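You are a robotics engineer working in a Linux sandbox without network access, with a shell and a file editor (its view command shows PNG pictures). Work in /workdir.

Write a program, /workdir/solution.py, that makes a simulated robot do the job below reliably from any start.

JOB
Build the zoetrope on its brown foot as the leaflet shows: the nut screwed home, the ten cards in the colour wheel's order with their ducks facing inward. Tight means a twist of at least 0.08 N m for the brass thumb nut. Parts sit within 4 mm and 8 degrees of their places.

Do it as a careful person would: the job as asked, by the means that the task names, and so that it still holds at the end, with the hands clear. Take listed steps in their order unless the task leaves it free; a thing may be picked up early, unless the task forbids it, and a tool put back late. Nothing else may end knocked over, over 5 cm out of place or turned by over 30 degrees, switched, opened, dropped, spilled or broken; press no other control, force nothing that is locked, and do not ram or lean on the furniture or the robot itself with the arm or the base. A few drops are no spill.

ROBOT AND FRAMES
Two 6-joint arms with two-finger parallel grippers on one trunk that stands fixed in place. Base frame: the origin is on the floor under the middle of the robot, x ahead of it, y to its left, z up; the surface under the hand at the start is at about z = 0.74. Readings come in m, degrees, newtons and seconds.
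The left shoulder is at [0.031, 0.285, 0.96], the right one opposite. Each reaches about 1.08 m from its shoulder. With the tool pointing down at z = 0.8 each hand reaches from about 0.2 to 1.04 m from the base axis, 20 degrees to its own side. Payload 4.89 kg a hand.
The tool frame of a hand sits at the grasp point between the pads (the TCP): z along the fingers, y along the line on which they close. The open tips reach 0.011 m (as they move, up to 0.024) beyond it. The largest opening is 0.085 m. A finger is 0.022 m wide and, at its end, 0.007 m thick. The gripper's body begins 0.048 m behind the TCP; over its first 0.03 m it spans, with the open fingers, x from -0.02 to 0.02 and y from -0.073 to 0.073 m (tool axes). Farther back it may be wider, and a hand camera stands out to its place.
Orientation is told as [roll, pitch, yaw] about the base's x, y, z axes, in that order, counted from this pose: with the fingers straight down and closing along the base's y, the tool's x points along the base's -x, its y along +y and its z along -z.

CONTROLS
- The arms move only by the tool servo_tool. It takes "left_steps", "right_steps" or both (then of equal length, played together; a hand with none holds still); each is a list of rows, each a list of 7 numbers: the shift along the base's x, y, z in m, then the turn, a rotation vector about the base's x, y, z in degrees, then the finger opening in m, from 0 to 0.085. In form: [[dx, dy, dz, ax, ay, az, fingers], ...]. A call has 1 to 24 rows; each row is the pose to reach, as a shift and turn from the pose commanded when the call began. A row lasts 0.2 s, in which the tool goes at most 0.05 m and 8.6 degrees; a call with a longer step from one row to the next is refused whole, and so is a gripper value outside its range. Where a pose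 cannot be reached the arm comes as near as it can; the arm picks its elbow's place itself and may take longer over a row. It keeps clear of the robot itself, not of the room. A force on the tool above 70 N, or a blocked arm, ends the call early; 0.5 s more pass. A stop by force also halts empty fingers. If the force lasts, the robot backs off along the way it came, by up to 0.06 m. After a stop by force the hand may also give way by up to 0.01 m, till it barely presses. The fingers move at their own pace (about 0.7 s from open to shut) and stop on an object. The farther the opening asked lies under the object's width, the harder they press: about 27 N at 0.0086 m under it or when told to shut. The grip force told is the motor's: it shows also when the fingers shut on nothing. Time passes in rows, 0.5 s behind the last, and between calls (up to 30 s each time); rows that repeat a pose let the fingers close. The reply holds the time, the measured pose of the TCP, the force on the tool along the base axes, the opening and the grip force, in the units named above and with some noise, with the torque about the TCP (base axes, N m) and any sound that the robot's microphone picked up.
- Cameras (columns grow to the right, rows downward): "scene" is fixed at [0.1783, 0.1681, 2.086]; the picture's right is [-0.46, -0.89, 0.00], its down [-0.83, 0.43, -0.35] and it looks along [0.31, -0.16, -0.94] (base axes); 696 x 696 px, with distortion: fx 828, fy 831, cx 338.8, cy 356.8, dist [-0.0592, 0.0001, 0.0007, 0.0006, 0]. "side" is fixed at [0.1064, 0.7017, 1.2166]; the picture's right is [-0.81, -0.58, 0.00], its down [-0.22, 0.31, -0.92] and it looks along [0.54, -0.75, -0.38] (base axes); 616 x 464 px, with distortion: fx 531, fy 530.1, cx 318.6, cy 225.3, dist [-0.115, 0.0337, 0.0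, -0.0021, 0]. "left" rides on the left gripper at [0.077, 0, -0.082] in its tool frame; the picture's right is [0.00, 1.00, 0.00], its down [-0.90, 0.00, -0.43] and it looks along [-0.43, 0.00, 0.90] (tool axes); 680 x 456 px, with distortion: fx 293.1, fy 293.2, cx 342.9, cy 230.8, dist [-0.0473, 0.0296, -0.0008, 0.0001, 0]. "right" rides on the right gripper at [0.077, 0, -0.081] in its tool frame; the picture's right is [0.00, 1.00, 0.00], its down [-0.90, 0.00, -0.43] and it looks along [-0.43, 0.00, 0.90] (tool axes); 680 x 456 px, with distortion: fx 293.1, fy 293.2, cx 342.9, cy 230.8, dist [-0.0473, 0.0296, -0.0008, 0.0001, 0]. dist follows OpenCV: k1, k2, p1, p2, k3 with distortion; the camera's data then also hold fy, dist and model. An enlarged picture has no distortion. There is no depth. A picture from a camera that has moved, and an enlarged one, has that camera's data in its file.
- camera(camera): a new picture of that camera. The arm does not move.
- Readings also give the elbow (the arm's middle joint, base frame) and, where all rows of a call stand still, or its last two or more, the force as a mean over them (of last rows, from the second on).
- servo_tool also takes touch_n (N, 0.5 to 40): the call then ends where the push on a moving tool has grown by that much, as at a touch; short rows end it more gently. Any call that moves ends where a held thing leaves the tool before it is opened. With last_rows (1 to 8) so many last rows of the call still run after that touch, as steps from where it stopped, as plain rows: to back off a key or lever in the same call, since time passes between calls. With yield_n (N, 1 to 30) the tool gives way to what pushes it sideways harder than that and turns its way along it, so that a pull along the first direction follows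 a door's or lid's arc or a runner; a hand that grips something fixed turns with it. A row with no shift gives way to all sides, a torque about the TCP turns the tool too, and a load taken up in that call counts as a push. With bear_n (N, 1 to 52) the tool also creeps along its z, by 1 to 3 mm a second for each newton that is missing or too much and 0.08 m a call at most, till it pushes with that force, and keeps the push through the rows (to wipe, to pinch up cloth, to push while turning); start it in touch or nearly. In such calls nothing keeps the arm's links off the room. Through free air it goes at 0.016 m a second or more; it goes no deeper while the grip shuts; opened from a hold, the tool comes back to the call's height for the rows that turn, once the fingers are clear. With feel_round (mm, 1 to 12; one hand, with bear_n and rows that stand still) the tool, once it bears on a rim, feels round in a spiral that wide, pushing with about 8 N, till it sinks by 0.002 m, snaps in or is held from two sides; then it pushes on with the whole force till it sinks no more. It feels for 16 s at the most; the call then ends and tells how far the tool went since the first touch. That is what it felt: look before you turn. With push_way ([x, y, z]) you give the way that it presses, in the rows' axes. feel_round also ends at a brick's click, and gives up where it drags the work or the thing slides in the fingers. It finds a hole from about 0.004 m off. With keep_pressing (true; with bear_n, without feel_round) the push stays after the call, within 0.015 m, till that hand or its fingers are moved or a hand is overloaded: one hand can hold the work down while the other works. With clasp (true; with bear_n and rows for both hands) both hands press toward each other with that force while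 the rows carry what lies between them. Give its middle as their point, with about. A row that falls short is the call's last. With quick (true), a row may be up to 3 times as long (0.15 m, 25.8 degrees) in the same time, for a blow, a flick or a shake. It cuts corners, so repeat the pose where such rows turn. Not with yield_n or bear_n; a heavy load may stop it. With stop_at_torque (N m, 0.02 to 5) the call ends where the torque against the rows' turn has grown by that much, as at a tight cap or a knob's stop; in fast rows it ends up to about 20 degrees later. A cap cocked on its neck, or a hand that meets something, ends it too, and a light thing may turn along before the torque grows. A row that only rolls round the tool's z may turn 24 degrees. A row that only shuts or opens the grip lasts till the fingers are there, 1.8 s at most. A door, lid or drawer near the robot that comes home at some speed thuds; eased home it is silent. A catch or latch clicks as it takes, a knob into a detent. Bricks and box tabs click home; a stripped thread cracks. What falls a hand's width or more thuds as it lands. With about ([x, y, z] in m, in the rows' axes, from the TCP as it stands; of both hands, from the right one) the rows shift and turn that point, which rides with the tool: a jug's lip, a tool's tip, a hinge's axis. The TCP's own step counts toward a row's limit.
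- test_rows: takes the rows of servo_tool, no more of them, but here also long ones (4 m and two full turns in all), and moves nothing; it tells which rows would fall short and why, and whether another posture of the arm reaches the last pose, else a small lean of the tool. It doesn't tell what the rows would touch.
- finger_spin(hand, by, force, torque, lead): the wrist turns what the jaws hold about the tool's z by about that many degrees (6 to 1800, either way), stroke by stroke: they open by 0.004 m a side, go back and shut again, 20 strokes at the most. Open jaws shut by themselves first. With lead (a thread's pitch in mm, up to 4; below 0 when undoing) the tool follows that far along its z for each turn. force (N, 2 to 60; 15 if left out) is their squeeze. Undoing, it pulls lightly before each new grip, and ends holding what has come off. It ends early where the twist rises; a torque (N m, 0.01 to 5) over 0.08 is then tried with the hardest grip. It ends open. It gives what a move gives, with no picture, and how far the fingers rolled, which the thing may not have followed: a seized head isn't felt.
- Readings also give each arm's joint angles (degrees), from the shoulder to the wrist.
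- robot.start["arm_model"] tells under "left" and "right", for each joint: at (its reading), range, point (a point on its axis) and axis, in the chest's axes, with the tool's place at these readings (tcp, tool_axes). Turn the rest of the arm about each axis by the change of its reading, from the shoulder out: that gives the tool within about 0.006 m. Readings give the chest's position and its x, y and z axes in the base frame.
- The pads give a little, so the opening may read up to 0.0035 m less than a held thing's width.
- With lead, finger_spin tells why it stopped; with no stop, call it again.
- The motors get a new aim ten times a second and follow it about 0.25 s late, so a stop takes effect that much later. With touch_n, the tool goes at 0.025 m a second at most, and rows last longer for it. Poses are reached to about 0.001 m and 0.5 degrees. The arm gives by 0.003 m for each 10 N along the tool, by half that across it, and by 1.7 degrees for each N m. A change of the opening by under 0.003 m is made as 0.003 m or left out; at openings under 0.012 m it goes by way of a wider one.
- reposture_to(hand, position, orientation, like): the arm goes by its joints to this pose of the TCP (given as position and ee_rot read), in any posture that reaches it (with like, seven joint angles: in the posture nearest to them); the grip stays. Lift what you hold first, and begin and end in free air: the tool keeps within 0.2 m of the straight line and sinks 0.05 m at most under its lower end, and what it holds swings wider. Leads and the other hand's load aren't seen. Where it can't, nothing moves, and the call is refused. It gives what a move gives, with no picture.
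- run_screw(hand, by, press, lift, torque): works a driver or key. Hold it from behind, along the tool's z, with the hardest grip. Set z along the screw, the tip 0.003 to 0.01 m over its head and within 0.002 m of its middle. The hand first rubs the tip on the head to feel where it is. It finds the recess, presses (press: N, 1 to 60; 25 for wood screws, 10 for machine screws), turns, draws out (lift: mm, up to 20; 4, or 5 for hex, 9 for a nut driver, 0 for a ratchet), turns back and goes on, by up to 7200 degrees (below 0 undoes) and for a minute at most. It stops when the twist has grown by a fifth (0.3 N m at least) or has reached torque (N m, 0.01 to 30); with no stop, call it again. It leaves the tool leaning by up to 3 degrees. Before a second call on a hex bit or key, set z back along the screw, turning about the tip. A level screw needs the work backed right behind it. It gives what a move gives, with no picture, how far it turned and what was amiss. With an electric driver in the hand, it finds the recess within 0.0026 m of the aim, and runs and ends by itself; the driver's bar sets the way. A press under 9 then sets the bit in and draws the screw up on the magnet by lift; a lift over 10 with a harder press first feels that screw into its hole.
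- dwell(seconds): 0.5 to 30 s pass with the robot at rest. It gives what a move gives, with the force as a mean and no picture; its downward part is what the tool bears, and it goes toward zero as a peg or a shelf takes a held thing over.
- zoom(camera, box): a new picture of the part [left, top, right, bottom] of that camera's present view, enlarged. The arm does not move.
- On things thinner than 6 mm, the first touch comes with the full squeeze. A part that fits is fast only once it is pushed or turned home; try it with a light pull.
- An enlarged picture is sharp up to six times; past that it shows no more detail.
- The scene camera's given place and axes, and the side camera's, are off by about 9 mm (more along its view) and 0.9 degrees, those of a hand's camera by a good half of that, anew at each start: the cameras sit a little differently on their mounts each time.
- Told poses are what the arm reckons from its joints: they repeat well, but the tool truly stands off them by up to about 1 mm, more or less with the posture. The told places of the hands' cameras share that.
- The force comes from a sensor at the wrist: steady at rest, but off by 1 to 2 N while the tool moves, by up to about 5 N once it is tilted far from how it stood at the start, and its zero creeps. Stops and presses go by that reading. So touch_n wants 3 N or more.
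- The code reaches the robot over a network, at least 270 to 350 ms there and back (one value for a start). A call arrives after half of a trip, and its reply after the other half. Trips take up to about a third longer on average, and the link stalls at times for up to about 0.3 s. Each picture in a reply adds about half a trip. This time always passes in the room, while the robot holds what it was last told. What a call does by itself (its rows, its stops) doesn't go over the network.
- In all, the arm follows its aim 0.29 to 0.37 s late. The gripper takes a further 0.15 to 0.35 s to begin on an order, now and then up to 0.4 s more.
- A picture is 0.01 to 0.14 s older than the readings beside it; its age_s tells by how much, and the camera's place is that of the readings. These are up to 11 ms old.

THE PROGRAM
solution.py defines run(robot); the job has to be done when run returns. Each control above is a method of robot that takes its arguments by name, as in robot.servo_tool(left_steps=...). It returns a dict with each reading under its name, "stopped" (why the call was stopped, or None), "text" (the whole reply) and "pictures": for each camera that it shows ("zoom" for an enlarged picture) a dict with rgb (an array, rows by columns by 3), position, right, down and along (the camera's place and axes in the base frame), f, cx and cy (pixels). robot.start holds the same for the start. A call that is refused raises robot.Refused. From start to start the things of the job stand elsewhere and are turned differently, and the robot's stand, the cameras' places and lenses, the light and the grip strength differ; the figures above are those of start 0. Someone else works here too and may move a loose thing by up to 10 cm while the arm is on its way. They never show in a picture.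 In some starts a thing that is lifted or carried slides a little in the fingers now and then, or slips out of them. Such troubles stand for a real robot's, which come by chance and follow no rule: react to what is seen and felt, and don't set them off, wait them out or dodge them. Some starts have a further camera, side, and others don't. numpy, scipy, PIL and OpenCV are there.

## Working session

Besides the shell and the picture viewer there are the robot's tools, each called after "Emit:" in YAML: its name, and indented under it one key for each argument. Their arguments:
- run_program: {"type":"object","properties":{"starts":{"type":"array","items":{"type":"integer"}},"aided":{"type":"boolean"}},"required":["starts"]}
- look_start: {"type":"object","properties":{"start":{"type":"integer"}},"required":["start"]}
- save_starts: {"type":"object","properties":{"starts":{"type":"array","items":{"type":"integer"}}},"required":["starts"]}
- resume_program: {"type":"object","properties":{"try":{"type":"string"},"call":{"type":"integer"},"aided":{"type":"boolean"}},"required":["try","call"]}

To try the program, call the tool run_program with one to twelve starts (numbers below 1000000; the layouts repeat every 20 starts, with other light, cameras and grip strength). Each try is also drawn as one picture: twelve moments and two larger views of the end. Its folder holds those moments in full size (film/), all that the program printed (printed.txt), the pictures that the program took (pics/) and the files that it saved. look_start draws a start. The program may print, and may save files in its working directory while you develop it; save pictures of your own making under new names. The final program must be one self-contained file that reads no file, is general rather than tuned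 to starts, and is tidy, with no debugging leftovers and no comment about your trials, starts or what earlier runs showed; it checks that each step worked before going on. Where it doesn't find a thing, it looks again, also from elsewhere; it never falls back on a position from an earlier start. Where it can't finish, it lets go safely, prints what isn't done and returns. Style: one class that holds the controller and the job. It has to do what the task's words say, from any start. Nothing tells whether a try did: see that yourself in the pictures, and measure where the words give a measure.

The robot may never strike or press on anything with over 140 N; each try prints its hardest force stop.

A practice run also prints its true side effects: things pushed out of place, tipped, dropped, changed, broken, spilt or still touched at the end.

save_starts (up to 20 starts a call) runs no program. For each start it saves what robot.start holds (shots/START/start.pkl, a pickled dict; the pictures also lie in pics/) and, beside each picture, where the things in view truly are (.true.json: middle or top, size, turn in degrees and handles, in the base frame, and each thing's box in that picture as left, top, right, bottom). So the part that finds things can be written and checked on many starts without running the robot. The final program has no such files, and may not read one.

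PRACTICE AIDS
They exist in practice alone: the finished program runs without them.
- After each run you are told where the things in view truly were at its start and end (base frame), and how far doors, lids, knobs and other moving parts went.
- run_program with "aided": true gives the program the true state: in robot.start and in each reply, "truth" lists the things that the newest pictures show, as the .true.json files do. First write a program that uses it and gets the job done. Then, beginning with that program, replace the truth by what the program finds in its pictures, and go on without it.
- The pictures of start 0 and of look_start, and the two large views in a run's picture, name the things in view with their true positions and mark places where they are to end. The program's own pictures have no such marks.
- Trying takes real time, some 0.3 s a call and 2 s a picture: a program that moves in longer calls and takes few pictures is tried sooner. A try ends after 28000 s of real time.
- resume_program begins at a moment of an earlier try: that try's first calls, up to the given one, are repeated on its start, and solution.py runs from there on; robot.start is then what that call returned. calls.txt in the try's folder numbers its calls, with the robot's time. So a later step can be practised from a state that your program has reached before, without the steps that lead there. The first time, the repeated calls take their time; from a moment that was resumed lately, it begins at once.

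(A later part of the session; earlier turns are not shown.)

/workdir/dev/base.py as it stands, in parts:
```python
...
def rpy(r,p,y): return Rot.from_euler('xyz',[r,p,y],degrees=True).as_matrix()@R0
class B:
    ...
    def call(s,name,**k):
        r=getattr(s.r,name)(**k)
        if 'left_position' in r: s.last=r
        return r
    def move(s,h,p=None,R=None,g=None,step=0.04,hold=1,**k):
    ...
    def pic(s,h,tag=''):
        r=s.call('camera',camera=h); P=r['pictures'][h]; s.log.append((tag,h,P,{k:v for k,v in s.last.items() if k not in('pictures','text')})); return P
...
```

View /workdir/dev/m.jpg

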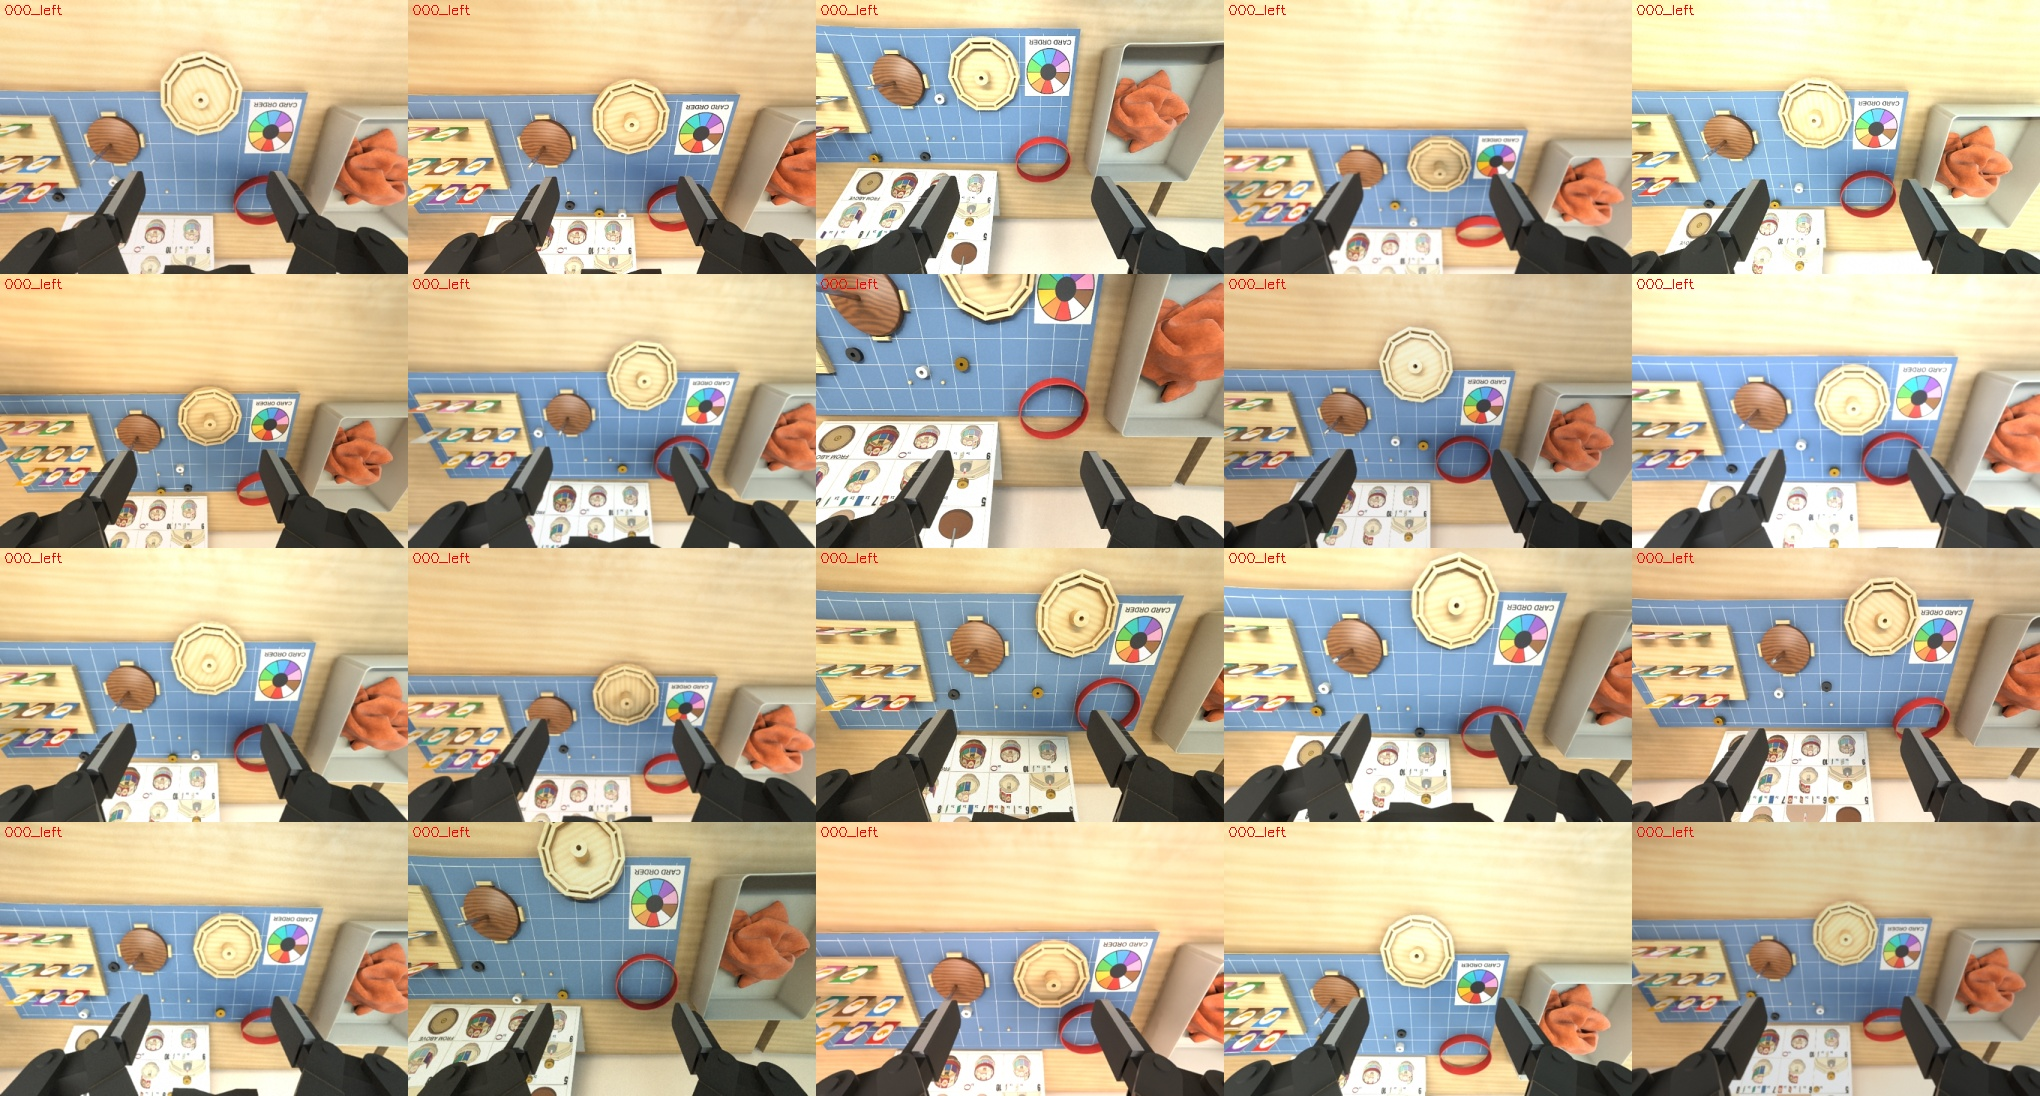

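View /workdir/dev/m2.jpg

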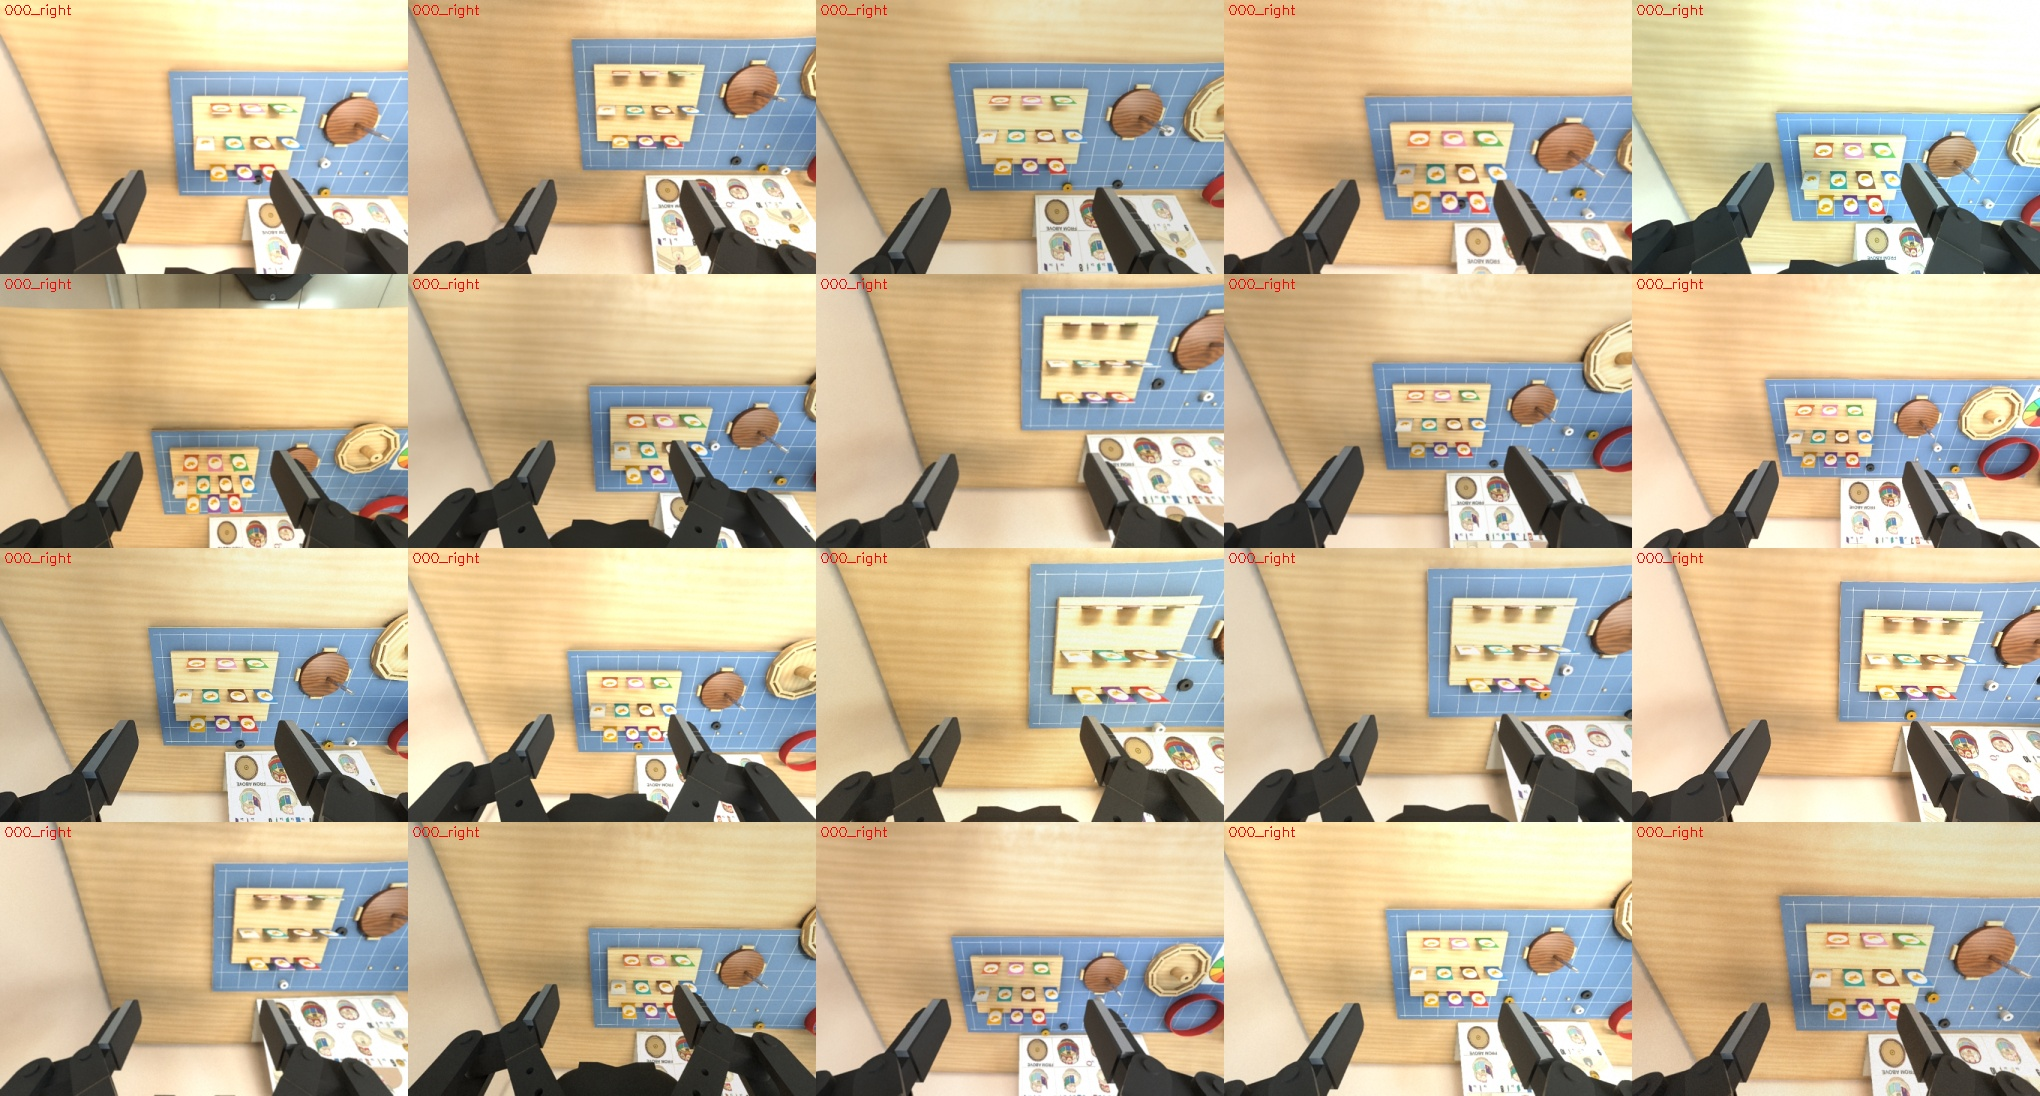

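```bash
cd /workdir; cat > dev/vis.py <<'E'
import numpy as np, cv2
from scipy.spatial.transform import Rotation as Rot
from scipy.optimize import least_squares
from scipy.ndimage import map_coordinates
np.set_printoptions(precision=4,suppress=True,linewidth=170)
class Cam:
    def __init__(s,P,off=0.0):
        s.rgb=P['rgb']; s.c=np.array(P['position'],float)
        A=np.array([P['right'],P['down'],P['along']]).T; U,_,V=np.linalg.svd(A); s.R=U@V
        s.f=np.array([P['f'],P.get('fy',P['f'])]); s.pp=np.array([P['cx'],P['cy']])+off; s.dist=P.get('dist')
        s.c0,s.R0=s.c.copy(),s.R.copy()
    def proj(s,X,c=None,R=None):
        c=s.c if c is None else c; R=s.R if R is None else R
        v=(np.asarray(X)-c)@R; z=np.maximum(v[...,2],1e-4); x=v[...,0]/z; y=v[...,1]/z
        if s.dist is not None:
            k1,k2,p1,p2,k3=s.dist; r=x*x+y*y; g=1+r*(k1+r*(k2+r*k3))
            x,y=x*g+2*p1*x*y+p2*(r+2*x*x),y*g+p1*(r+2*y*y)+2*p2*x*y
        return np.stack([x,y],-1)*s.f+s.pp
    def ray(s,uv):
        uv=np.asarray(uv,float).reshape(-1,2); n=(uv-s.pp)/s.f
        if s.dist is not None:
            n=cv2.undistortPointsIter(n.reshape(-1,1,2),np.eye(3),np.array(s.dist),None,None,(3,30,1e-9)).reshape(-1,2)
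        return np.c_[n,np.ones(len(n))]@s.R.T
    def onz(s,uv,z):
        d=s.ray(uv); return s.c+d*((z-s.c[2])/d[:,2])[:,None]
    def samp(s,uv):
        uv=np.asarray(uv,np.float32); sh=uv.shape[:-1]
        u=uv.reshape(-1,2)
        return np.stack([map_coordinates(s.rgb[...,k].astype(np.float32),[u[:,1],u[:,0]],order=1,cval=np.nan) for k in range(3)],-1).reshape(*sh,3)
    def ortho(s,cx,cy,z,hx,hy,res):
        xs=cx+hx-np.arange(int(2*hx/res)+1)*res; ys=cy+hy-np.arange(int(2*hy/res)+1)*res
        X=np.stack([*np.meshgrid(xs,ys,indexing='ij'),np.full((len(xs),len(ys)),z)],-1)
        uv=s.proj(X).astype(np.float32)
        return cv2.remap(s.rgb,uv[...,0],uv[...,1],cv2.INTER_LINEAR)
def save(n,im): cv2.imwrite(n,im[...,::-1])
E
cat > dev/t2.py <<'E'
import sys,pickle; sys.path.insert(0,'dev')
from vis import *
st=pickle.load(open('shots/2/start.pkl','rb'))
ims=[]
for h in('scene','left','right'):
    c=Cam(st['pictures'][h]); im=c.ortho(0.68,0.035,0.756,0.25,0.5,0.0007); ims.append(im)
    n=im.shape
    cv2.drawMarker(im,(n[1]//2,n[0]//2),(255,0,0))
save('dev/m.jpg',np.vstack(ims[:2]))
E
python3 dev/t2.py
```

```text
(no output)
```

View /workdir/dev/m.jpg

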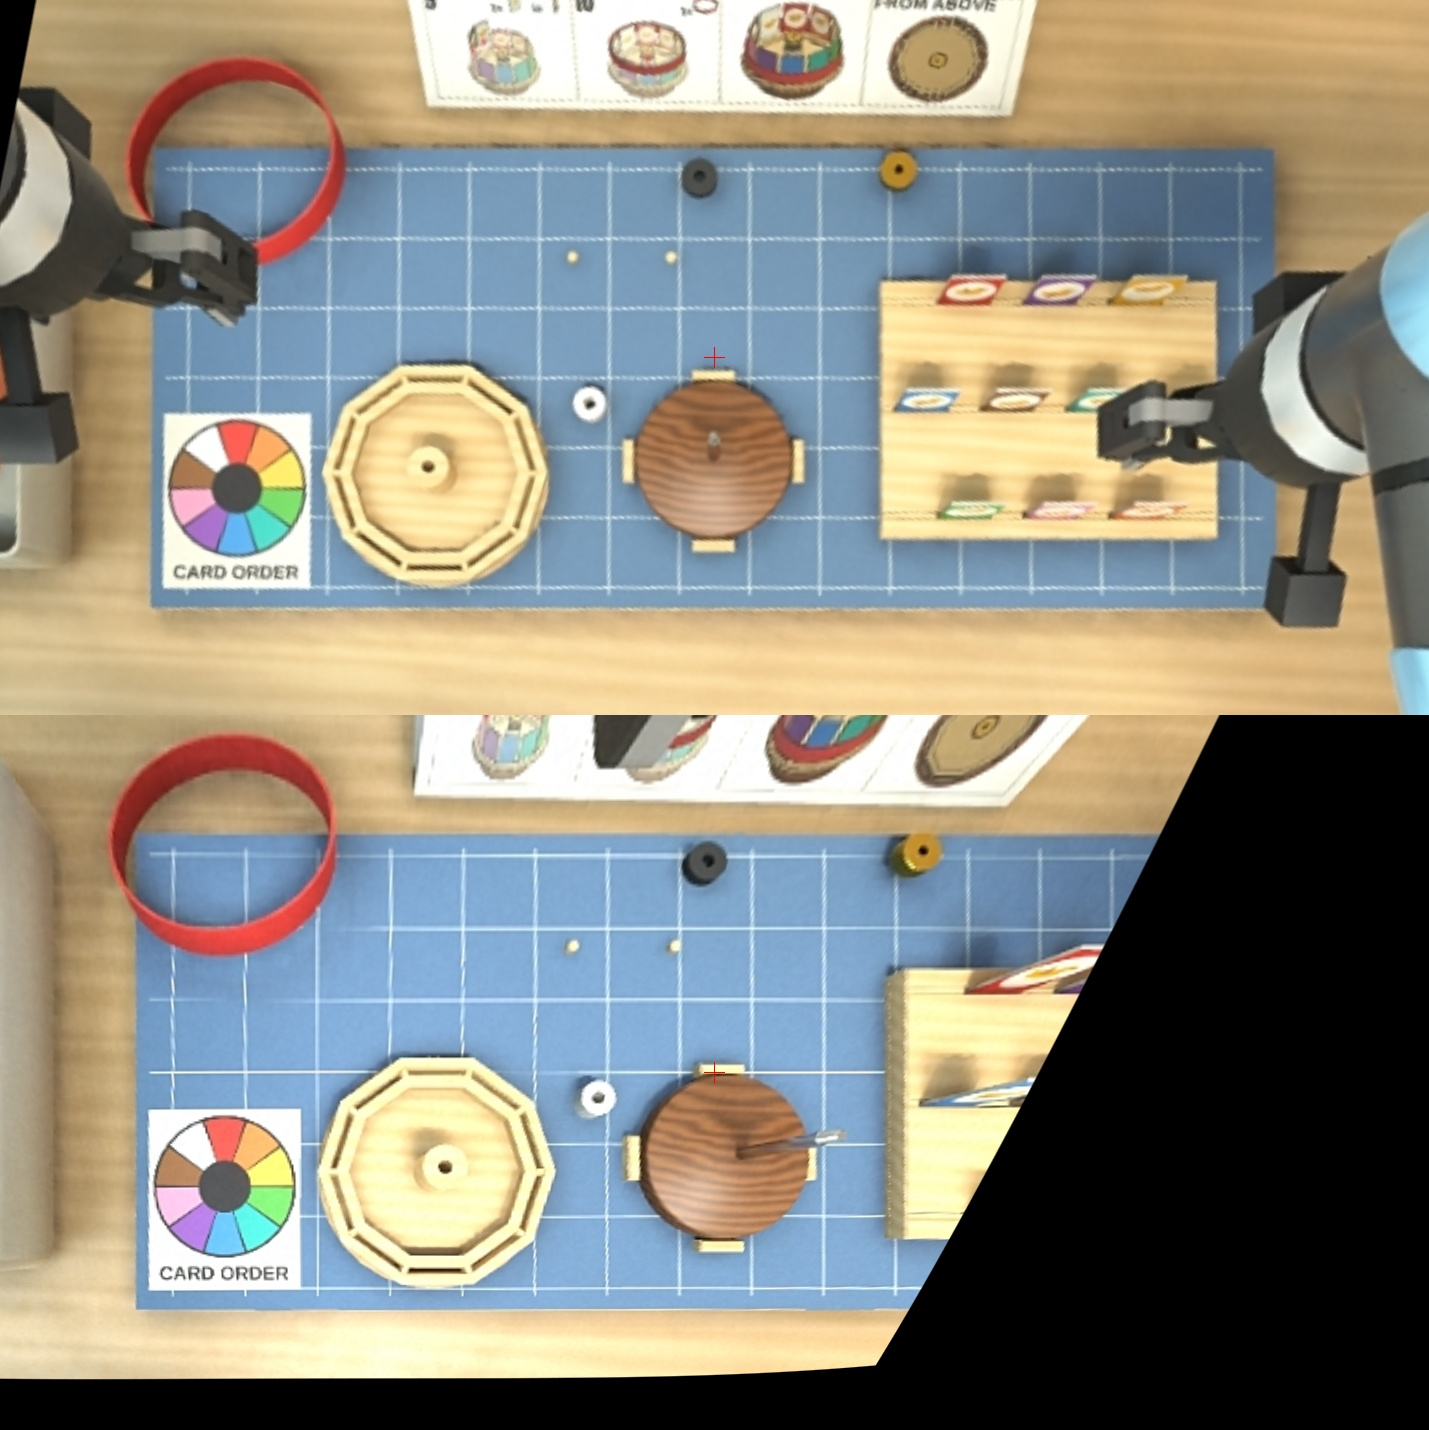

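```bash
cd /workdir; cat >> dev/vis.py <<'E'

def grid_samples(step=0.004):
    P=[];T=[]
    for x in np.arange(-3,4)*0.05:
        for y in np.arange(-0.38,0.38,step):
            if abs((y+0.025)/0.05-round((y+0.025)/0.05))*0.05>0.003: P.append([x,y,0]);T.append([0,1,0])
    for y in (np.arange(16)-7.5)*0.05:
        for x in np.arange(-0.15,0.15,step):
            if abs(x/0.05-round(x/0.05))*0.05>0.003: P.append([x,y,0]);T.append([1,0,0])
    return np.array(P),np.array(T,float)
def ridges(cam,X,T,reach):
    uv=cam.proj(X); t=cam.proj(X+T*1e-3)-uv; t/=np.linalg.norm(t,axis=1,keepdims=True)+1e-12; n=np.c_[-t[:,1],t[:,0]]
    H,W=cam.rgb.shape[:2]; v=(X-cam.c)@cam.R
    ok=(v[:,2]>0.03)&(np.abs(v[:,0])<1.3*v[:,2])&(np.abs(v[:,1])<1.0*v[:,2])&(uv[:,0]>3)&(uv[:,0]<W-4)&(uv[:,1]>3)&(uv[:,1]<H-4)
    X,uv,n,t,z=X[ok],uv[ok],n[ok],t[ok],v[ok,2]
    w=np.maximum(3.0,cam.f[0]/z*0.0016)   # flank distance
    s=np.linspace(-1,1,41)[None]*(np.maximum(reach*cam.f[0]/z,1.5))[:,None]
    def prof(s): return np.mean([cam.samp(uv[:,None]+s[...,None]*n[:,None]+k*t[:,None]) for k in(-1.5,0,1.5)],0)
    m,a,b=prof(s),prof(s-w[:,None]),prof(s+w[:,None])
    blue=lambda q:(q[...,2]>q[...,0]*1.15+5)
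    sc=np.where(blue(a)&blue(b)&(np.abs(a-b).max(-1)<25),m[...,0]-np.maximum(a[...,0],b[...,0]),0); sc=np.nan_to_num(sc)
    k=sc.argmax(1); i=np.arange(len(k)); s0=s[i,k]; good=(sc[i,k]>12)
    for _ in range(2):
        s=s0[:,None]+np.linspace(-1,1,21)[None]*w[:,None]; p=prof(s)[...,0]; p=p-np.maximum(p[:,:1],p[:,-1:]); p=np.clip(p-0.15*np.nanmax(p,1,keepdims=True),0,None)
        s0=(p*s).sum(1)/(p.sum(1)+1e-9)
    good&=np.isfinite(s0)
    return X[good],(uv+s0[:,None]*n)[good],n[good]
def fit_pose(cam,X,T,reaches=(0.018,0.006,0.002,0.002)):
    for reach in reaches:
        Xs,q,n=ridges(cam,X,T,reach)
        if len(Xs)<20: return None
        c,R=cam.c.copy(),cam.R.copy()
        def res(p): return np.r_[((cam.proj(Xs,c+p[:3],Rot.from_rotvec(p[3:]).as_matrix()@R)-q)*n).sum(1),p[:3]/0.02,p[3:]/0.05]
        r=least_squares(res,np.zeros(6),loss='cauchy',f_scale=max(0.3,reach*200),x_scale=0.001)
        cam.c=c+r.x[:3]; cam.R=Rot.from_rotvec(r.x[3:]).as_matrix()@R
    e=r.fun[:-6]; C=np.linalg.inv(r.jac.T@r.jac)*np.median(np.abs(e)*1.48)**2
    return len(e),np.median(np.abs(e))*1.48,np.sqrt(np.diag(C))[:3]*1000
E
cat > dev/t3.py <<'E'
import sys,pickle; sys.path.insert(0,'dev')
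from vis import *
import warnings; warnings.simplefilter('ignore')
log=pickle.load(open('runs/003_start0/log.pkl','rb'))
X,T=grid_samples(0.002); X=X+[0.68,-0.015,0.756]
off=float(sys.argv[1])
for i,(tag,h,P,l) in enumerate(log):
    c=Cam(P,off); r=fit_pose(c,X,T)
    if r is None: continue
    Rm=Rot.from_euler('xyz',[-25.5,0,90],degrees=True).as_matrix(); Rt=c.R0@Rm.T
    print(i,tag,h,r[0],round(r[1],2),r[2].round(2),'tool dpos',(Rt.T@(c.c-c.c0)*1000).round(2),'drot',(Rt.T@Rot.from_matrix(c.R@c.R0.T).as_rotvec(degrees=True)).round(2),l[h+'_position'],l[h+'_ee_rot'][2])
E
python3 dev/t3.py -0.5;echo; python3 dev/t3.py 0
```

```text
0 cal left 1659 0.15 [0.03 0.02 0.01] tool dpos [ 2.42 -0.67 -3.46] drot [-0.47  0.12 -0.31] [0.7401, 0.1499, 0.8996] 0.0
1 cal left 1298 0.19 [0.06 0.04 0.03] tool dpos [ 1.52 -0.65 -3.8 ] drot [-0.48  0.08 -0.3 ] [0.7398, 0.1499, 0.9004] 60.0
2 cal left 1376 0.18 [0.04 0.04 0.03] tool dpos [ 1.53 -1.96 -3.4 ] drot [-0.52 -0.13 -0.3 ] [0.7398, 0.1499, 0.9005] 119.9
3 cal left 1864 0.21 [0.03 0.02 0.02] tool dpos [ 2.43 -0.72 -4.01] drot [-0.2   0.29 -0.25] [0.7402, 0.15, 0.8993] -59.8
4 cal left 1582 0.18 [0.04 0.03 0.03] tool dpos [ 2.5  -0.74 -3.63] drot [ 0.03  0.06 -0.26] [0.7403, 0.1499, 0.8998] -120.2
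5 cal left 1266 0.2 [0.03 0.02 0.01] tool dpos [ 2.38 -0.81 -3.2 ] drot [-0.46  0.08 -0.3 ] [0.74, 0.1503, 0.8295] 0.0
6 cal left 1882 0.19 [0.09 0.05 0.03] tool dpos [ 3.1  -1.09 -3.66] drot [-0.49  0.05 -0.32] [0.7395, 0.1503, 0.9801] 0.0
7 cal left 1116 0.19 [0.03 0.03 0.03] tool dpos [ 3.43 -0.75 -3.3 ] drot [-0.47  0.06 -0.29] [0.5603, 0.1731, 0.8506] 0.0
8 disc left 298 0.1 [0.04 0.07 0.03] tool dpos [ 3.91 -0.5  -3.11] drot [-0.42 -0.09 -0.25] [0.5603, 0.1731, 0.8506] 0.0
10 slot left 110 0.01 [0.02 0.01 0.02] tool dpos [ 2.96 -0.65 -3.46] drot [-0.46  0.15 -0.28] [0.5603, 0.1731, 0.8506] 0.0
12 cal left 942 0.12 [0.03 0.02 0.02] tool dpos [ 2.82 -0.71 -3.47] drot [-0.51  0.04 -0.37] [0.7195, 0.3307, 0.8591] 0.0
13 band left 82 0.02 [0.02 0.1  0.01] tool dpos [ 1.98 -0.55 -3.29] drot [-0.48  0.16 -0.28] [0.7195, 0.3307, 0.8591] 0.0
14 wheel left 194 0.1 [0.08 0.11 0.02] tool dpos [ 1.79  0.22 -3.38] drot [-0.26  0.27 -0.23] [0.7195, 0.3307, 0.8591] 0.0
15 cal right 1024 0.17 [0.03 0.03 0.03] tool dpos [ 0.52 -0.9  -2.07] drot [ 0.13  0.1  -0.18] [0.5601, -0.2501, 0.9199] -0.1
16 cards right 347 0.13 [0.03 0.06 0.02] tool dpos [ 0.62 -1.6  -1.68] drot [ 0.05 -0.02 -0.26] [0.5601, -0.2501, 0.9199] -0.1
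18 cal right 1092 0.19 [0.05 0.03 0.02] tool dpos [-1.19 -1.94 -3.08] drot [-0.04  0.2  -0.21] [0.6547, -0.2202, 0.88] 90.1
20 cal right 1879 0.2 [0.03 0.02 0.02] tool dpos [ 0.43 -0.27 -2.19] drot [ 0.14  0.07 -0.15] [0.6195, -0.0152, 0.9204] -0.1
21 cal right 1547 0.17 [0.02 0.02 0.02] tool dpos [ 0.35 -0.3  -2.1 ] drot [ 0.16  0.06 -0.16] [0.6, -0.0146, 0.8801] -0.1
22 tip right 108 0.05 [0.01 0.03 0.02] tool dpos [ 0.76 -0.19 -1.04] drot [ 0.16 -0.19 -0.17] [0.6, -0.0146, 0.8801] -0.1
23 foot right 584 0.22 [0.04 0.06 0.04] tool dpos [ 0.77 -0.38 -1.83] drot [ 0.14 -0.1  -0.19] [0.6, -0.0146, 0.8801] -0.1
24 cal right 914 0.22 [0.03 0.02 0.02] tool dpos [-0.55 -0.28 -2.04] drot [ 0.13  0.09 -0.2 ] [0.7293, -0.0399, 0.8101] 0.0
25 bead right 27 0.01 [0.11 0.01 0.17] tool dpos [-0.99 -0.28 -0.54] drot [ 0.13 -0.06 -0.2 ] [0.7293, -0.0399, 0.8101] 0.0
26 nut right 38 0.01 [0.06 0.03 0.06] tool dpos [-1.02 -0.32 -1.83] drot [ 0.13  0.1  -0.19] [0.7293, -0.0399, 0.8101] 0.0
27 shut right 1555 0.16 [0.03 0.02 0.02] tool dpos [-0.72 -0.58 -2.42] drot [ 0.11  0.12 -0.22] [0.7299, -0.0402, 0.8996] 0.0

0 cal left 1659 0.16 [0.04 0.02 0.01] tool dpos [ 2.2  -0.34 -3.61] drot [-0.48  0.09 -0.32] [0.7401, 0.1499, 0.8996] 0.0
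1 cal left 1297 0.15 [0.04 0.03 0.02] tool dpos [ 1.39 -0.42 -3.95] drot [-0.51  0.02 -0.32] [0.7398, 0.1499, 0.9004] 60.0
2 cal left 1375 0.19 [0.05 0.04 0.04] tool dpos [ 1.37 -1.66 -3.52] drot [-0.54 -0.18 -0.32] [0.7398, 0.1499, 0.9005] 119.9
3 cal left 1865 0.24 [0.04 0.02 0.03] tool dpos [ 2.23 -0.41 -4.24] drot [-0.22  0.27 -0.29] [0.7402, 0.15, 0.8993] -59.8
4 cal left 1581 0.15 [0.03 0.03 0.02] tool dpos [ 2.29 -0.52 -3.83] drot [-0.01  0.02 -0.29] [0.7403, 0.1499, 0.8998] -120.2
5 cal left 1266 0.24 [0.04 0.03 0.02] tool dpos [ 2.26 -0.58 -3.28] drot [-0.47  0.03 -0.31] [0.74, 0.1503, 0.8295] 0.0
6 cal left 1882 0.22 [0.1  0.05 0.03] tool dpos [ 2.77 -0.68 -3.9 ] drot [-0.51  0.03 -0.33] [0.7395, 0.1503, 0.9801] 0.0
7 cal left 1117 0.21 [0.03 0.04 0.03] tool dpos [ 3.27 -0.5  -3.44] drot [-0.49  0.03 -0.32] [0.5603, 0.1731, 0.8506] 0.0
8 disc left 298 0.11 [0.05 0.08 0.03] tool dpos [ 3.85 -0.23 -3.13] drot [-0.42 -0.14 -0.25] [0.5603, 0.1731, 0.8506] 0.0
10 slot left 110 0.01 [0.03 0.01 0.02] tool dpos [ 2.93 -0.6  -3.45] drot [-0.47  0.13 -0.29] [0.5603, 0.1731, 0.8506] 0.0
12 cal left 941 0.14 [0.03 0.02 0.02] tool dpos [ 2.64 -0.47 -3.73] drot [-0.54  0.03 -0.4 ] [0.7195, 0.3307, 0.8591] 0.0
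13 band left 82 0.02 [0.02 0.1  0.01] tool dpos [ 1.92 -0.56 -3.32] drot [-0.5   0.16 -0.3 ] [0.7195, 0.3307, 0.8591] 0.0
14 wheel left 194 0.09 [0.07 0.09 0.02] tool dpos [ 1.58  0.27 -3.49] drot [-0.29  0.29 -0.24] [0.7195, 0.3307, 0.8591] 0.0
15 cal right 1024 0.2 [0.04 0.04 0.03] tool dpos [ 0.36 -0.41 -2.19] drot [ 0.13  0.05 -0.18] [0.5601, -0.2501, 0.9199] -0.1
16 cards right 347 0.14 [0.03 0.07 0.03] tool dpos [ 0.44 -1.54 -1.73] drot [ 0.03 -0.04 -0.29] [0.5601, -0.2501, 0.9199] -0.1
18 cal right 1094 0.16 [0.04 0.02 0.01] tool dpos [-1.41 -1.77 -3.23] drot [-0.07  0.17 -0.26] [0.6547, -0.2202, 0.88] 90.1
20 cal right 1879 0.22 [0.04 0.03 0.02] tool dpos [ 0.28  0.24 -2.38] drot [ 0.16  0.02 -0.15] [0.6195, -0.0152, 0.9204] -0.1
21 cal right 1546 0.2 [0.03 0.02 0.02] tool dpos [ 0.2   0.14 -2.25] drot [ 0.17  0.01 -0.16] [0.6, -0.0146, 0.8801] -0.1
22 tip right 108 0.04 [0.01 0.02 0.02] tool dpos [ 0.73 -0.15 -1.04] drot [ 0.16 -0.2  -0.17] [0.6, -0.0146, 0.8801] -0.1
23 foot right 584 0.25 [0.05 0.07 0.04] tool dpos [ 0.71 -0.27 -1.86] drot [ 0.13 -0.13 -0.2 ] [0.6, -0.0146, 0.8801] -0.1
24 cal right 913 0.25 [0.04 0.03 0.02] tool dpos [-0.71 -0.1  -2.07] drot [ 0.11  0.04 -0.22] [0.7293, -0.0399, 0.8101] 0.0
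25 bead right 27 0.01 [0.11 0.01 0.17] tool dpos [-1.02 -0.28 -0.56] drot [ 0.12 -0.06 -0.21] [0.7293, -0.0399, 0.8101] 0.0
26 nut right 38 0.01 [0.06 0.03 0.06] tool dpos [-1.08 -0.29 -1.84] drot [ 0.13  0.1  -0.2 ] [0.7293, -0.0399, 0.8101] 0.0
27 shut right 1554 0.16 [0.04 0.02 0.02] tool dpos [-0.88 -0.26 -2.48] drot [ 0.09  0.06 -0.24] [0.7299, -0.0402, 0.8996] 0.0
```

```bash
cd /workdir; cat > dev/t4.py <<'E'
import sys,pickle; sys.path.insert(0,'dev')
from vis import *
import warnings; warnings.simplefilter('ignore')
log=pickle.load(open('runs/003_start0/log.pkl','rb'))
X,T=grid_samples(0.002); O=np.array([0.68,-0.015,0.756]); X=X+O
ims=[]
for i in (0,3,20,23):
    tag,h,P,l=log[i]
    c=Cam(P,-0.5); r=fit_pose(c,X,T)
    Xs,q,n=ridges(c,X,T,0.002)
    e=((c.proj(Xs)-q)*n).sum(1)
    im=c.rgb.copy()
    for a,b,k in zip(q,n,e):
        cv2.line(im,tuple((a*16).astype(int)),tuple(((a-b*k*30)*16).astype(int)),(255,0,0),1,cv2.LINE_AA,4)
    ims.append(im[:455])
    def res(p):
        c2=Cam(P,-0.5); c2.f=c2.f*(1+p[6:8]); c2.pp=c2.pp+p[8:10]*1000
        if c2.dist is not None: c2.dist=c2.dist+np.r_[p[10:14],0]
        return np.r_[((c2.proj(Xs,c.c+p[:3],Rot.from_rotvec(p[3:6]).as_matrix()@c.R)-q)*n).sum(1),p[6:]*10]
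    r=least_squares(res,np.zeros(14),loss='cauchy',f_scale=0.3,x_scale=0.001); print(r.x*1000,np.median(np.abs(r.fun))*1.48)
save('dev/m.jpg',np.vstack([np.hstack(ims[:2]),np.hstack(ims[2:])]))
E
python3 dev/t4.py
```

```text
[-2.4373  0.0795 -1.1248 -1.159   3.1458 -0.6108  1.508   4.4867 -0.2486 -4.1371 -2.1347  2.0369  0.0671 -0.3095] 0.08407484306260644
[-1.891  -0.346   1.4669 -3.8078 -3.3287 -0.7972  5.6068  6.8115 -2.0051  1.5196 -1.2791  1.5851  0.0136  0.0892] 0.04735971417193766
[  2.833   -0.3384  -1.1301  -0.0646   7.0646   0.355   -6.6125 -12.1717  -0.3295   0.083   -0.1485  -0.3927  -0.1964  -0.3373] 0.12183898744491345
[ 0.4313 -0.0556  0.6586  0.3495  5.2659  0.2937  2.0974 -1.7137  0.1136 -1.4158  0.      0.      0.      0.    ] 0.02291338724774298
```

View /workdir/dev/m.jpg

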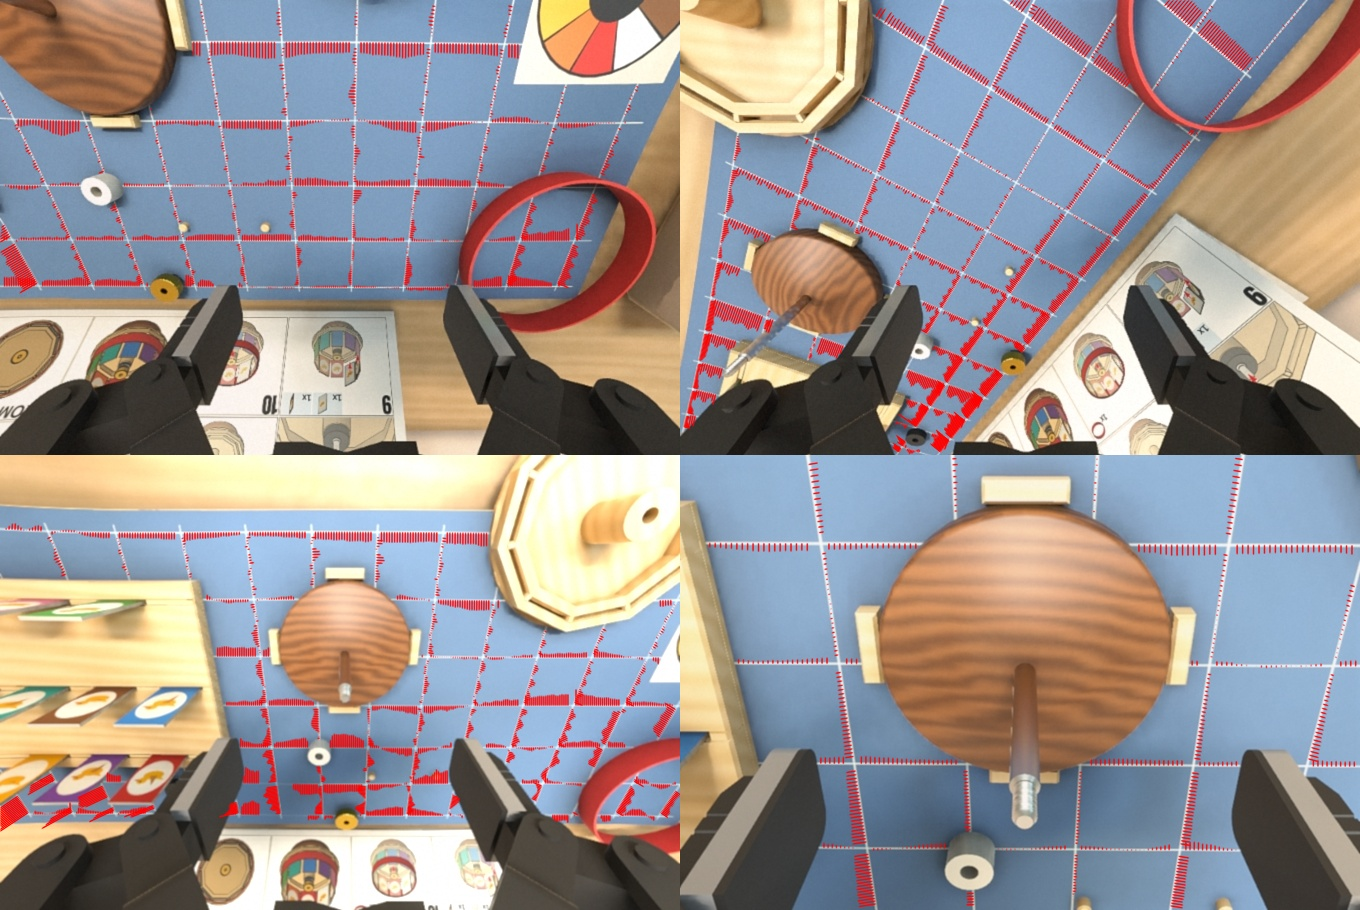

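```bash
cd /workdir; cat > solution.py <<'E'
import sys,os,time
sys.path.insert(0,'/workdir/dev')
from base import *
def run(robot):
    b=B(robot); t=time.time()
    foot=[x for x in robot.start['truth'] if x['name']=='zoetrope foot'][0]['centre']; O=np.array(foot[:2]+[0])
    def shot(h,z=True):
        r=b.call('dwell',seconds=0.5)
        b.pic(h,'cal')
        if z:
            for box in ([0,0,680,456],[170,60,510,288]):
                r=b.call('zoom',camera=h,box=box); b.log.append(('z',h,r['pictures']['zoom'],dict(b.last,pictures=0)))
    for h,sg in(('left',1),('right',-1)):
        r=b.move(h,O+[0.06,0.1*sg,0.93],rpy(0,0,0),hold=0)
        for k in range(4):
            print(r[h+'_position'],r[h+'_ee_rot'],r['time_s']); r=b.call('dwell',seconds=0.5)
        r=robot.camera(camera=h); print(r.keys(),r['text'])
        for yaw in (0,45,90,135,-45,-90,-135):
            b.move(h,O+[0.06,0.1*sg,0.93],rpy(0,0,yaw)); shot(h,yaw in(0,90,-90))
        for p,e in(([0.06,0.1*sg,0.93],(0,0,0)),([0.06,0.1*sg,0.93],(20,0,0)),([0.06,0.1*sg,0.93],(-20,0,0)),([0.06,0.1*sg,0.93],(0,20,0)),([0.06,0.1*sg,0.93],(0,-15,0)),([0.06,0.1*sg,0.87],(0,0,0)),([0.06,0.1*sg,1.0],(0,0,0)),([0,0,0.9],(0,0,0)),([0.05,0.3*sg,0.9],(0,0,0)),([0.16,0.2*sg,0.9],(0,0,0))):
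            b.move(h,O+p,rpy(*e)); shot(h,False)
        for g in (0.085,0.04,0.0):
            b.move(h,g=g,hold=6); b.call('dwell',seconds=0.5); print(b.last[h+'_grip_width'])
            for box in ([170,228,510,456],):
                r=b.call('zoom',camera=h,box=box); b.log.append(('f',h,r['pictures']['zoom'],dict(b.last,pictures=0)))
        b.move(h,O+[-0.1,0.35*sg,1.0],g=0.085)
    b.save()
E
```

```text
(no output)
```

Emit:
run_program:
  starts: [0,12]
  aided: true

```text
start 0: the program ran to its end; ended at 181 s after 146 calls; force stops 0; side effects: none; picture: runs/004_start0/film.png
truly, at the start (base frame, m): bearing bead middle [0.73, -0.04, 0.763], turned -109.0 degrees; drum disc middle [0.524, 0.173, 0.776], turned 31.0 degrees; picture card middle [0.73, -0.19, 0.796], turned -90.0 degrees; picture card middle [0.58, -0.31, 0.796], turned -90.0 degrees; picture card middle [0.73, -0.31, 0.796], turned -90.0 degrees; picture card middle [0.58, -0.19, 0.796], turned -90.0 degrees; picture card middle [0.655, -0.28, 0.796], turned -90.0 degrees; picture card middle [0.655, -0.16, 0.796], turned -90.0 degrees; picture card middle [0.73, -0.25, 0.796], turned -90.0 degrees; picture card middle [0.58, -0.25, 0.796], turned -90.0 degrees; picture card middle [0.655, -0.22, 0.796], turned -90.0 degrees; picture card middle [0.655, -0.34, 0.796], turned -90.0 degrees; drum band middle [0.791, 0.331, 0.768], turned -8.0 degrees; thick washer middle [0.786, -0.201, 0.76], turned -75.0 degrees; brass thumb nut middle [0.824, -0.012, 0.763], turned -144.0 degrees; zoetrope foot middle [0.62, -0.015, 0.807], turned -90.0 degrees
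truly, at the end (base frame, m): bearing bead middle [0.73, -0.04, 0.763], turned -109.0 degrees; drum disc middle [0.524, 0.173, 0.776], turned 31.0 degrees; picture card middle [0.73, -0.19, 0.796], turned -90.0 degrees; picture card middle [0.58, -0.31, 0.796], turned -90.0 degrees; picture card middle [0.73, -0.31, 0.796], turned -90.0 degrees; picture card middle [0.58, -0.19, 0.796], turned -90.0 degrees; picture card middle [0.655, -0.28, 0.796], turned -90.0 degrees; picture card middle [0.655, -0.16, 0.796], turned -90.0 degrees; picture card middle [0.73, -0.25, 0.796], turned -90.0 degrees; picture card middle [0.58, -0.25, 0.796], turned -90.0 degrees; picture card middle [0.655, -0.22, 0.796], turned -90.0 degrees; picture card middle [0.655, -0.34, 0.796], turned -90.0 degrees; drum band middle [0.791, 0.331, 0.768], turned -8.0 degrees; thick washer middle [0.786, -0.201, 0.76], turned -75.0 degrees; brass thumb nut middle [0.824, -0.012, 0.763], turned -144.0 degrees; zoetrope board middle [0.68, -0.015, 0.756], turned -90.0 degrees
[0.6799, 0.0841, 0.9296] [0.1, 0.1, 0.0] 1.9
[0.6803, 0.0845, 0.9298] [-0.1, -0.1, 0.0] 3.2
[0.6803, 0.0845, 0.9298] [-0.1, -0.1, 0.0] 4.5
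[0.6803, 0.0844, 0.9298] [-0.1, -0.1, 0.0] 5.8
dict_keys(['stopped', 'text', 'taken', 'truth', 'pictures']) taken
0.0852
0.0399
0.0
[0.68, -0.115, 0.9295] [-0.1, 0.1, -0.1] 101.5
[0.6799, -0.1151, 0.9295] [0.1, 0.0, -0.1] 102.8
[0.6799, -0.1151, 0.9295] [0.1, 0.0, -0.1] 104.2
[0.6799, -0.1151, 0.9295] [0.1, 0.0, -0.1] 105.5
dict_keys(['stopped', 'text', 'taken', 'truth', 'pictures']) taken
0.0852
0.0405
0.0

start 12: the program ran to its end; ended at 173 s after 146 calls; force stops 0; side effects: none; picture: runs/004_start12/film.png
truly, at the start (base frame, m): bearing bead middle [0.842, -0.056, 0.763], turned 94.0 degrees; drum disc middle [0.556, 0.232, 0.776], turned 73.0 degrees; picture card middle [0.73, -0.14, 0.796], turned -90.0 degrees; picture card middle [0.58, -0.26, 0.796], turned -90.0 degrees; picture card middle [0.73, -0.26, 0.796], turned -90.0 degrees; picture card middle [0.58, -0.14, 0.796], turned -90.0 degrees; picture card middle [0.655, -0.23, 0.796], turned -90.0 degrees; picture card middle [0.655, -0.11, 0.796], turned -90.0 degrees; picture card middle [0.73, -0.2, 0.796], turned -90.0 degrees; picture card middle [0.58, -0.2, 0.796], turned -90.0 degrees; picture card middle [0.655, -0.17, 0.796], turned -90.0 degrees; picture card middle [0.655, -0.29, 0.796], turned -90.0 degrees; drum band middle [0.76, 0.335, 0.768], turned -90.0 degrees; thick washer middle [0.731, -0.035, 0.76], turned 173.0 degrees; brass thumb nut middle [0.721, 0.164, 0.763], turned 37.0 degrees; zoetrope foot middle [0.62, 0.035, 0.807], turned -90.0 degrees
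truly, at the end (base frame, m): bearing bead middle [0.842, -0.056, 0.763], turned 94.0 degrees; drum disc middle [0.556, 0.232, 0.776], turned 73.0 degrees; picture card middle [0.73, -0.14, 0.796], turned -90.0 degrees; picture card middle [0.58, -0.26, 0.796], turned -90.0 degrees; picture card middle [0.73, -0.26, 0.796], turned -90.0 degrees; picture card middle [0.58, -0.14, 0.796], turned -90.0 degrees; picture card middle [0.655, -0.23, 0.796], turned -90.0 degrees; picture card middle [0.655, -0.11, 0.796], turned -90.0 degrees; picture card middle [0.73, -0.2, 0.796], turned -90.0 degrees; picture card middle [0.58, -0.2, 0.796], turned -90.0 degrees; picture card middle [0.655, -0.17, 0.796], turned -90.0 degrees; picture card middle [0.655, -0.29, 0.796], turned -90.0 degrees; drum band middle [0.76, 0.335, 0.768], turned -90.0 degrees; thick washer middle [0.731, -0.035, 0.76], turned 173.0 degrees; brass thumb nut middle [0.721, 0.164, 0.763], turned 37.0 degrees; zoetrope board middle [0.68, 0.035, 0.756], turned -90.0 degrees
[0.6799, 0.1345, 0.9304] [0.0, 0.2, 0.0] 1.6
[0.6798, 0.1346, 0.9304] [0.0, 0.0, 0.0] 2.9
[0.6798, 0.1346, 0.9304] [0.0, 0.0, 0.0] 4.2
[0.6798, 0.1346, 0.9304] [0.0, 0.0, 0.0] 5.5
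dict_keys(['stopped', 'text', 'taken', 'truth', 'pictures']) taken
0.0853
0.0401
0.0
[0.6797, -0.0643, 0.9295] [-0.2, 0.1, 0.0] 94.7
[0.6797, -0.0647, 0.9297] [0.0, 0.0, 0.0] 96.0
[0.6797, -0.0647, 0.9297] [0.0, 0.0, 0.0] 97.3
[0.6797, -0.0647, 0.9297] [0.0, 0.0, 0.0] 98.6
dict_keys(['stopped', 'text', 'taken', 'truth', 'pictures']) taken
0.0853
0.0401
0.0
```

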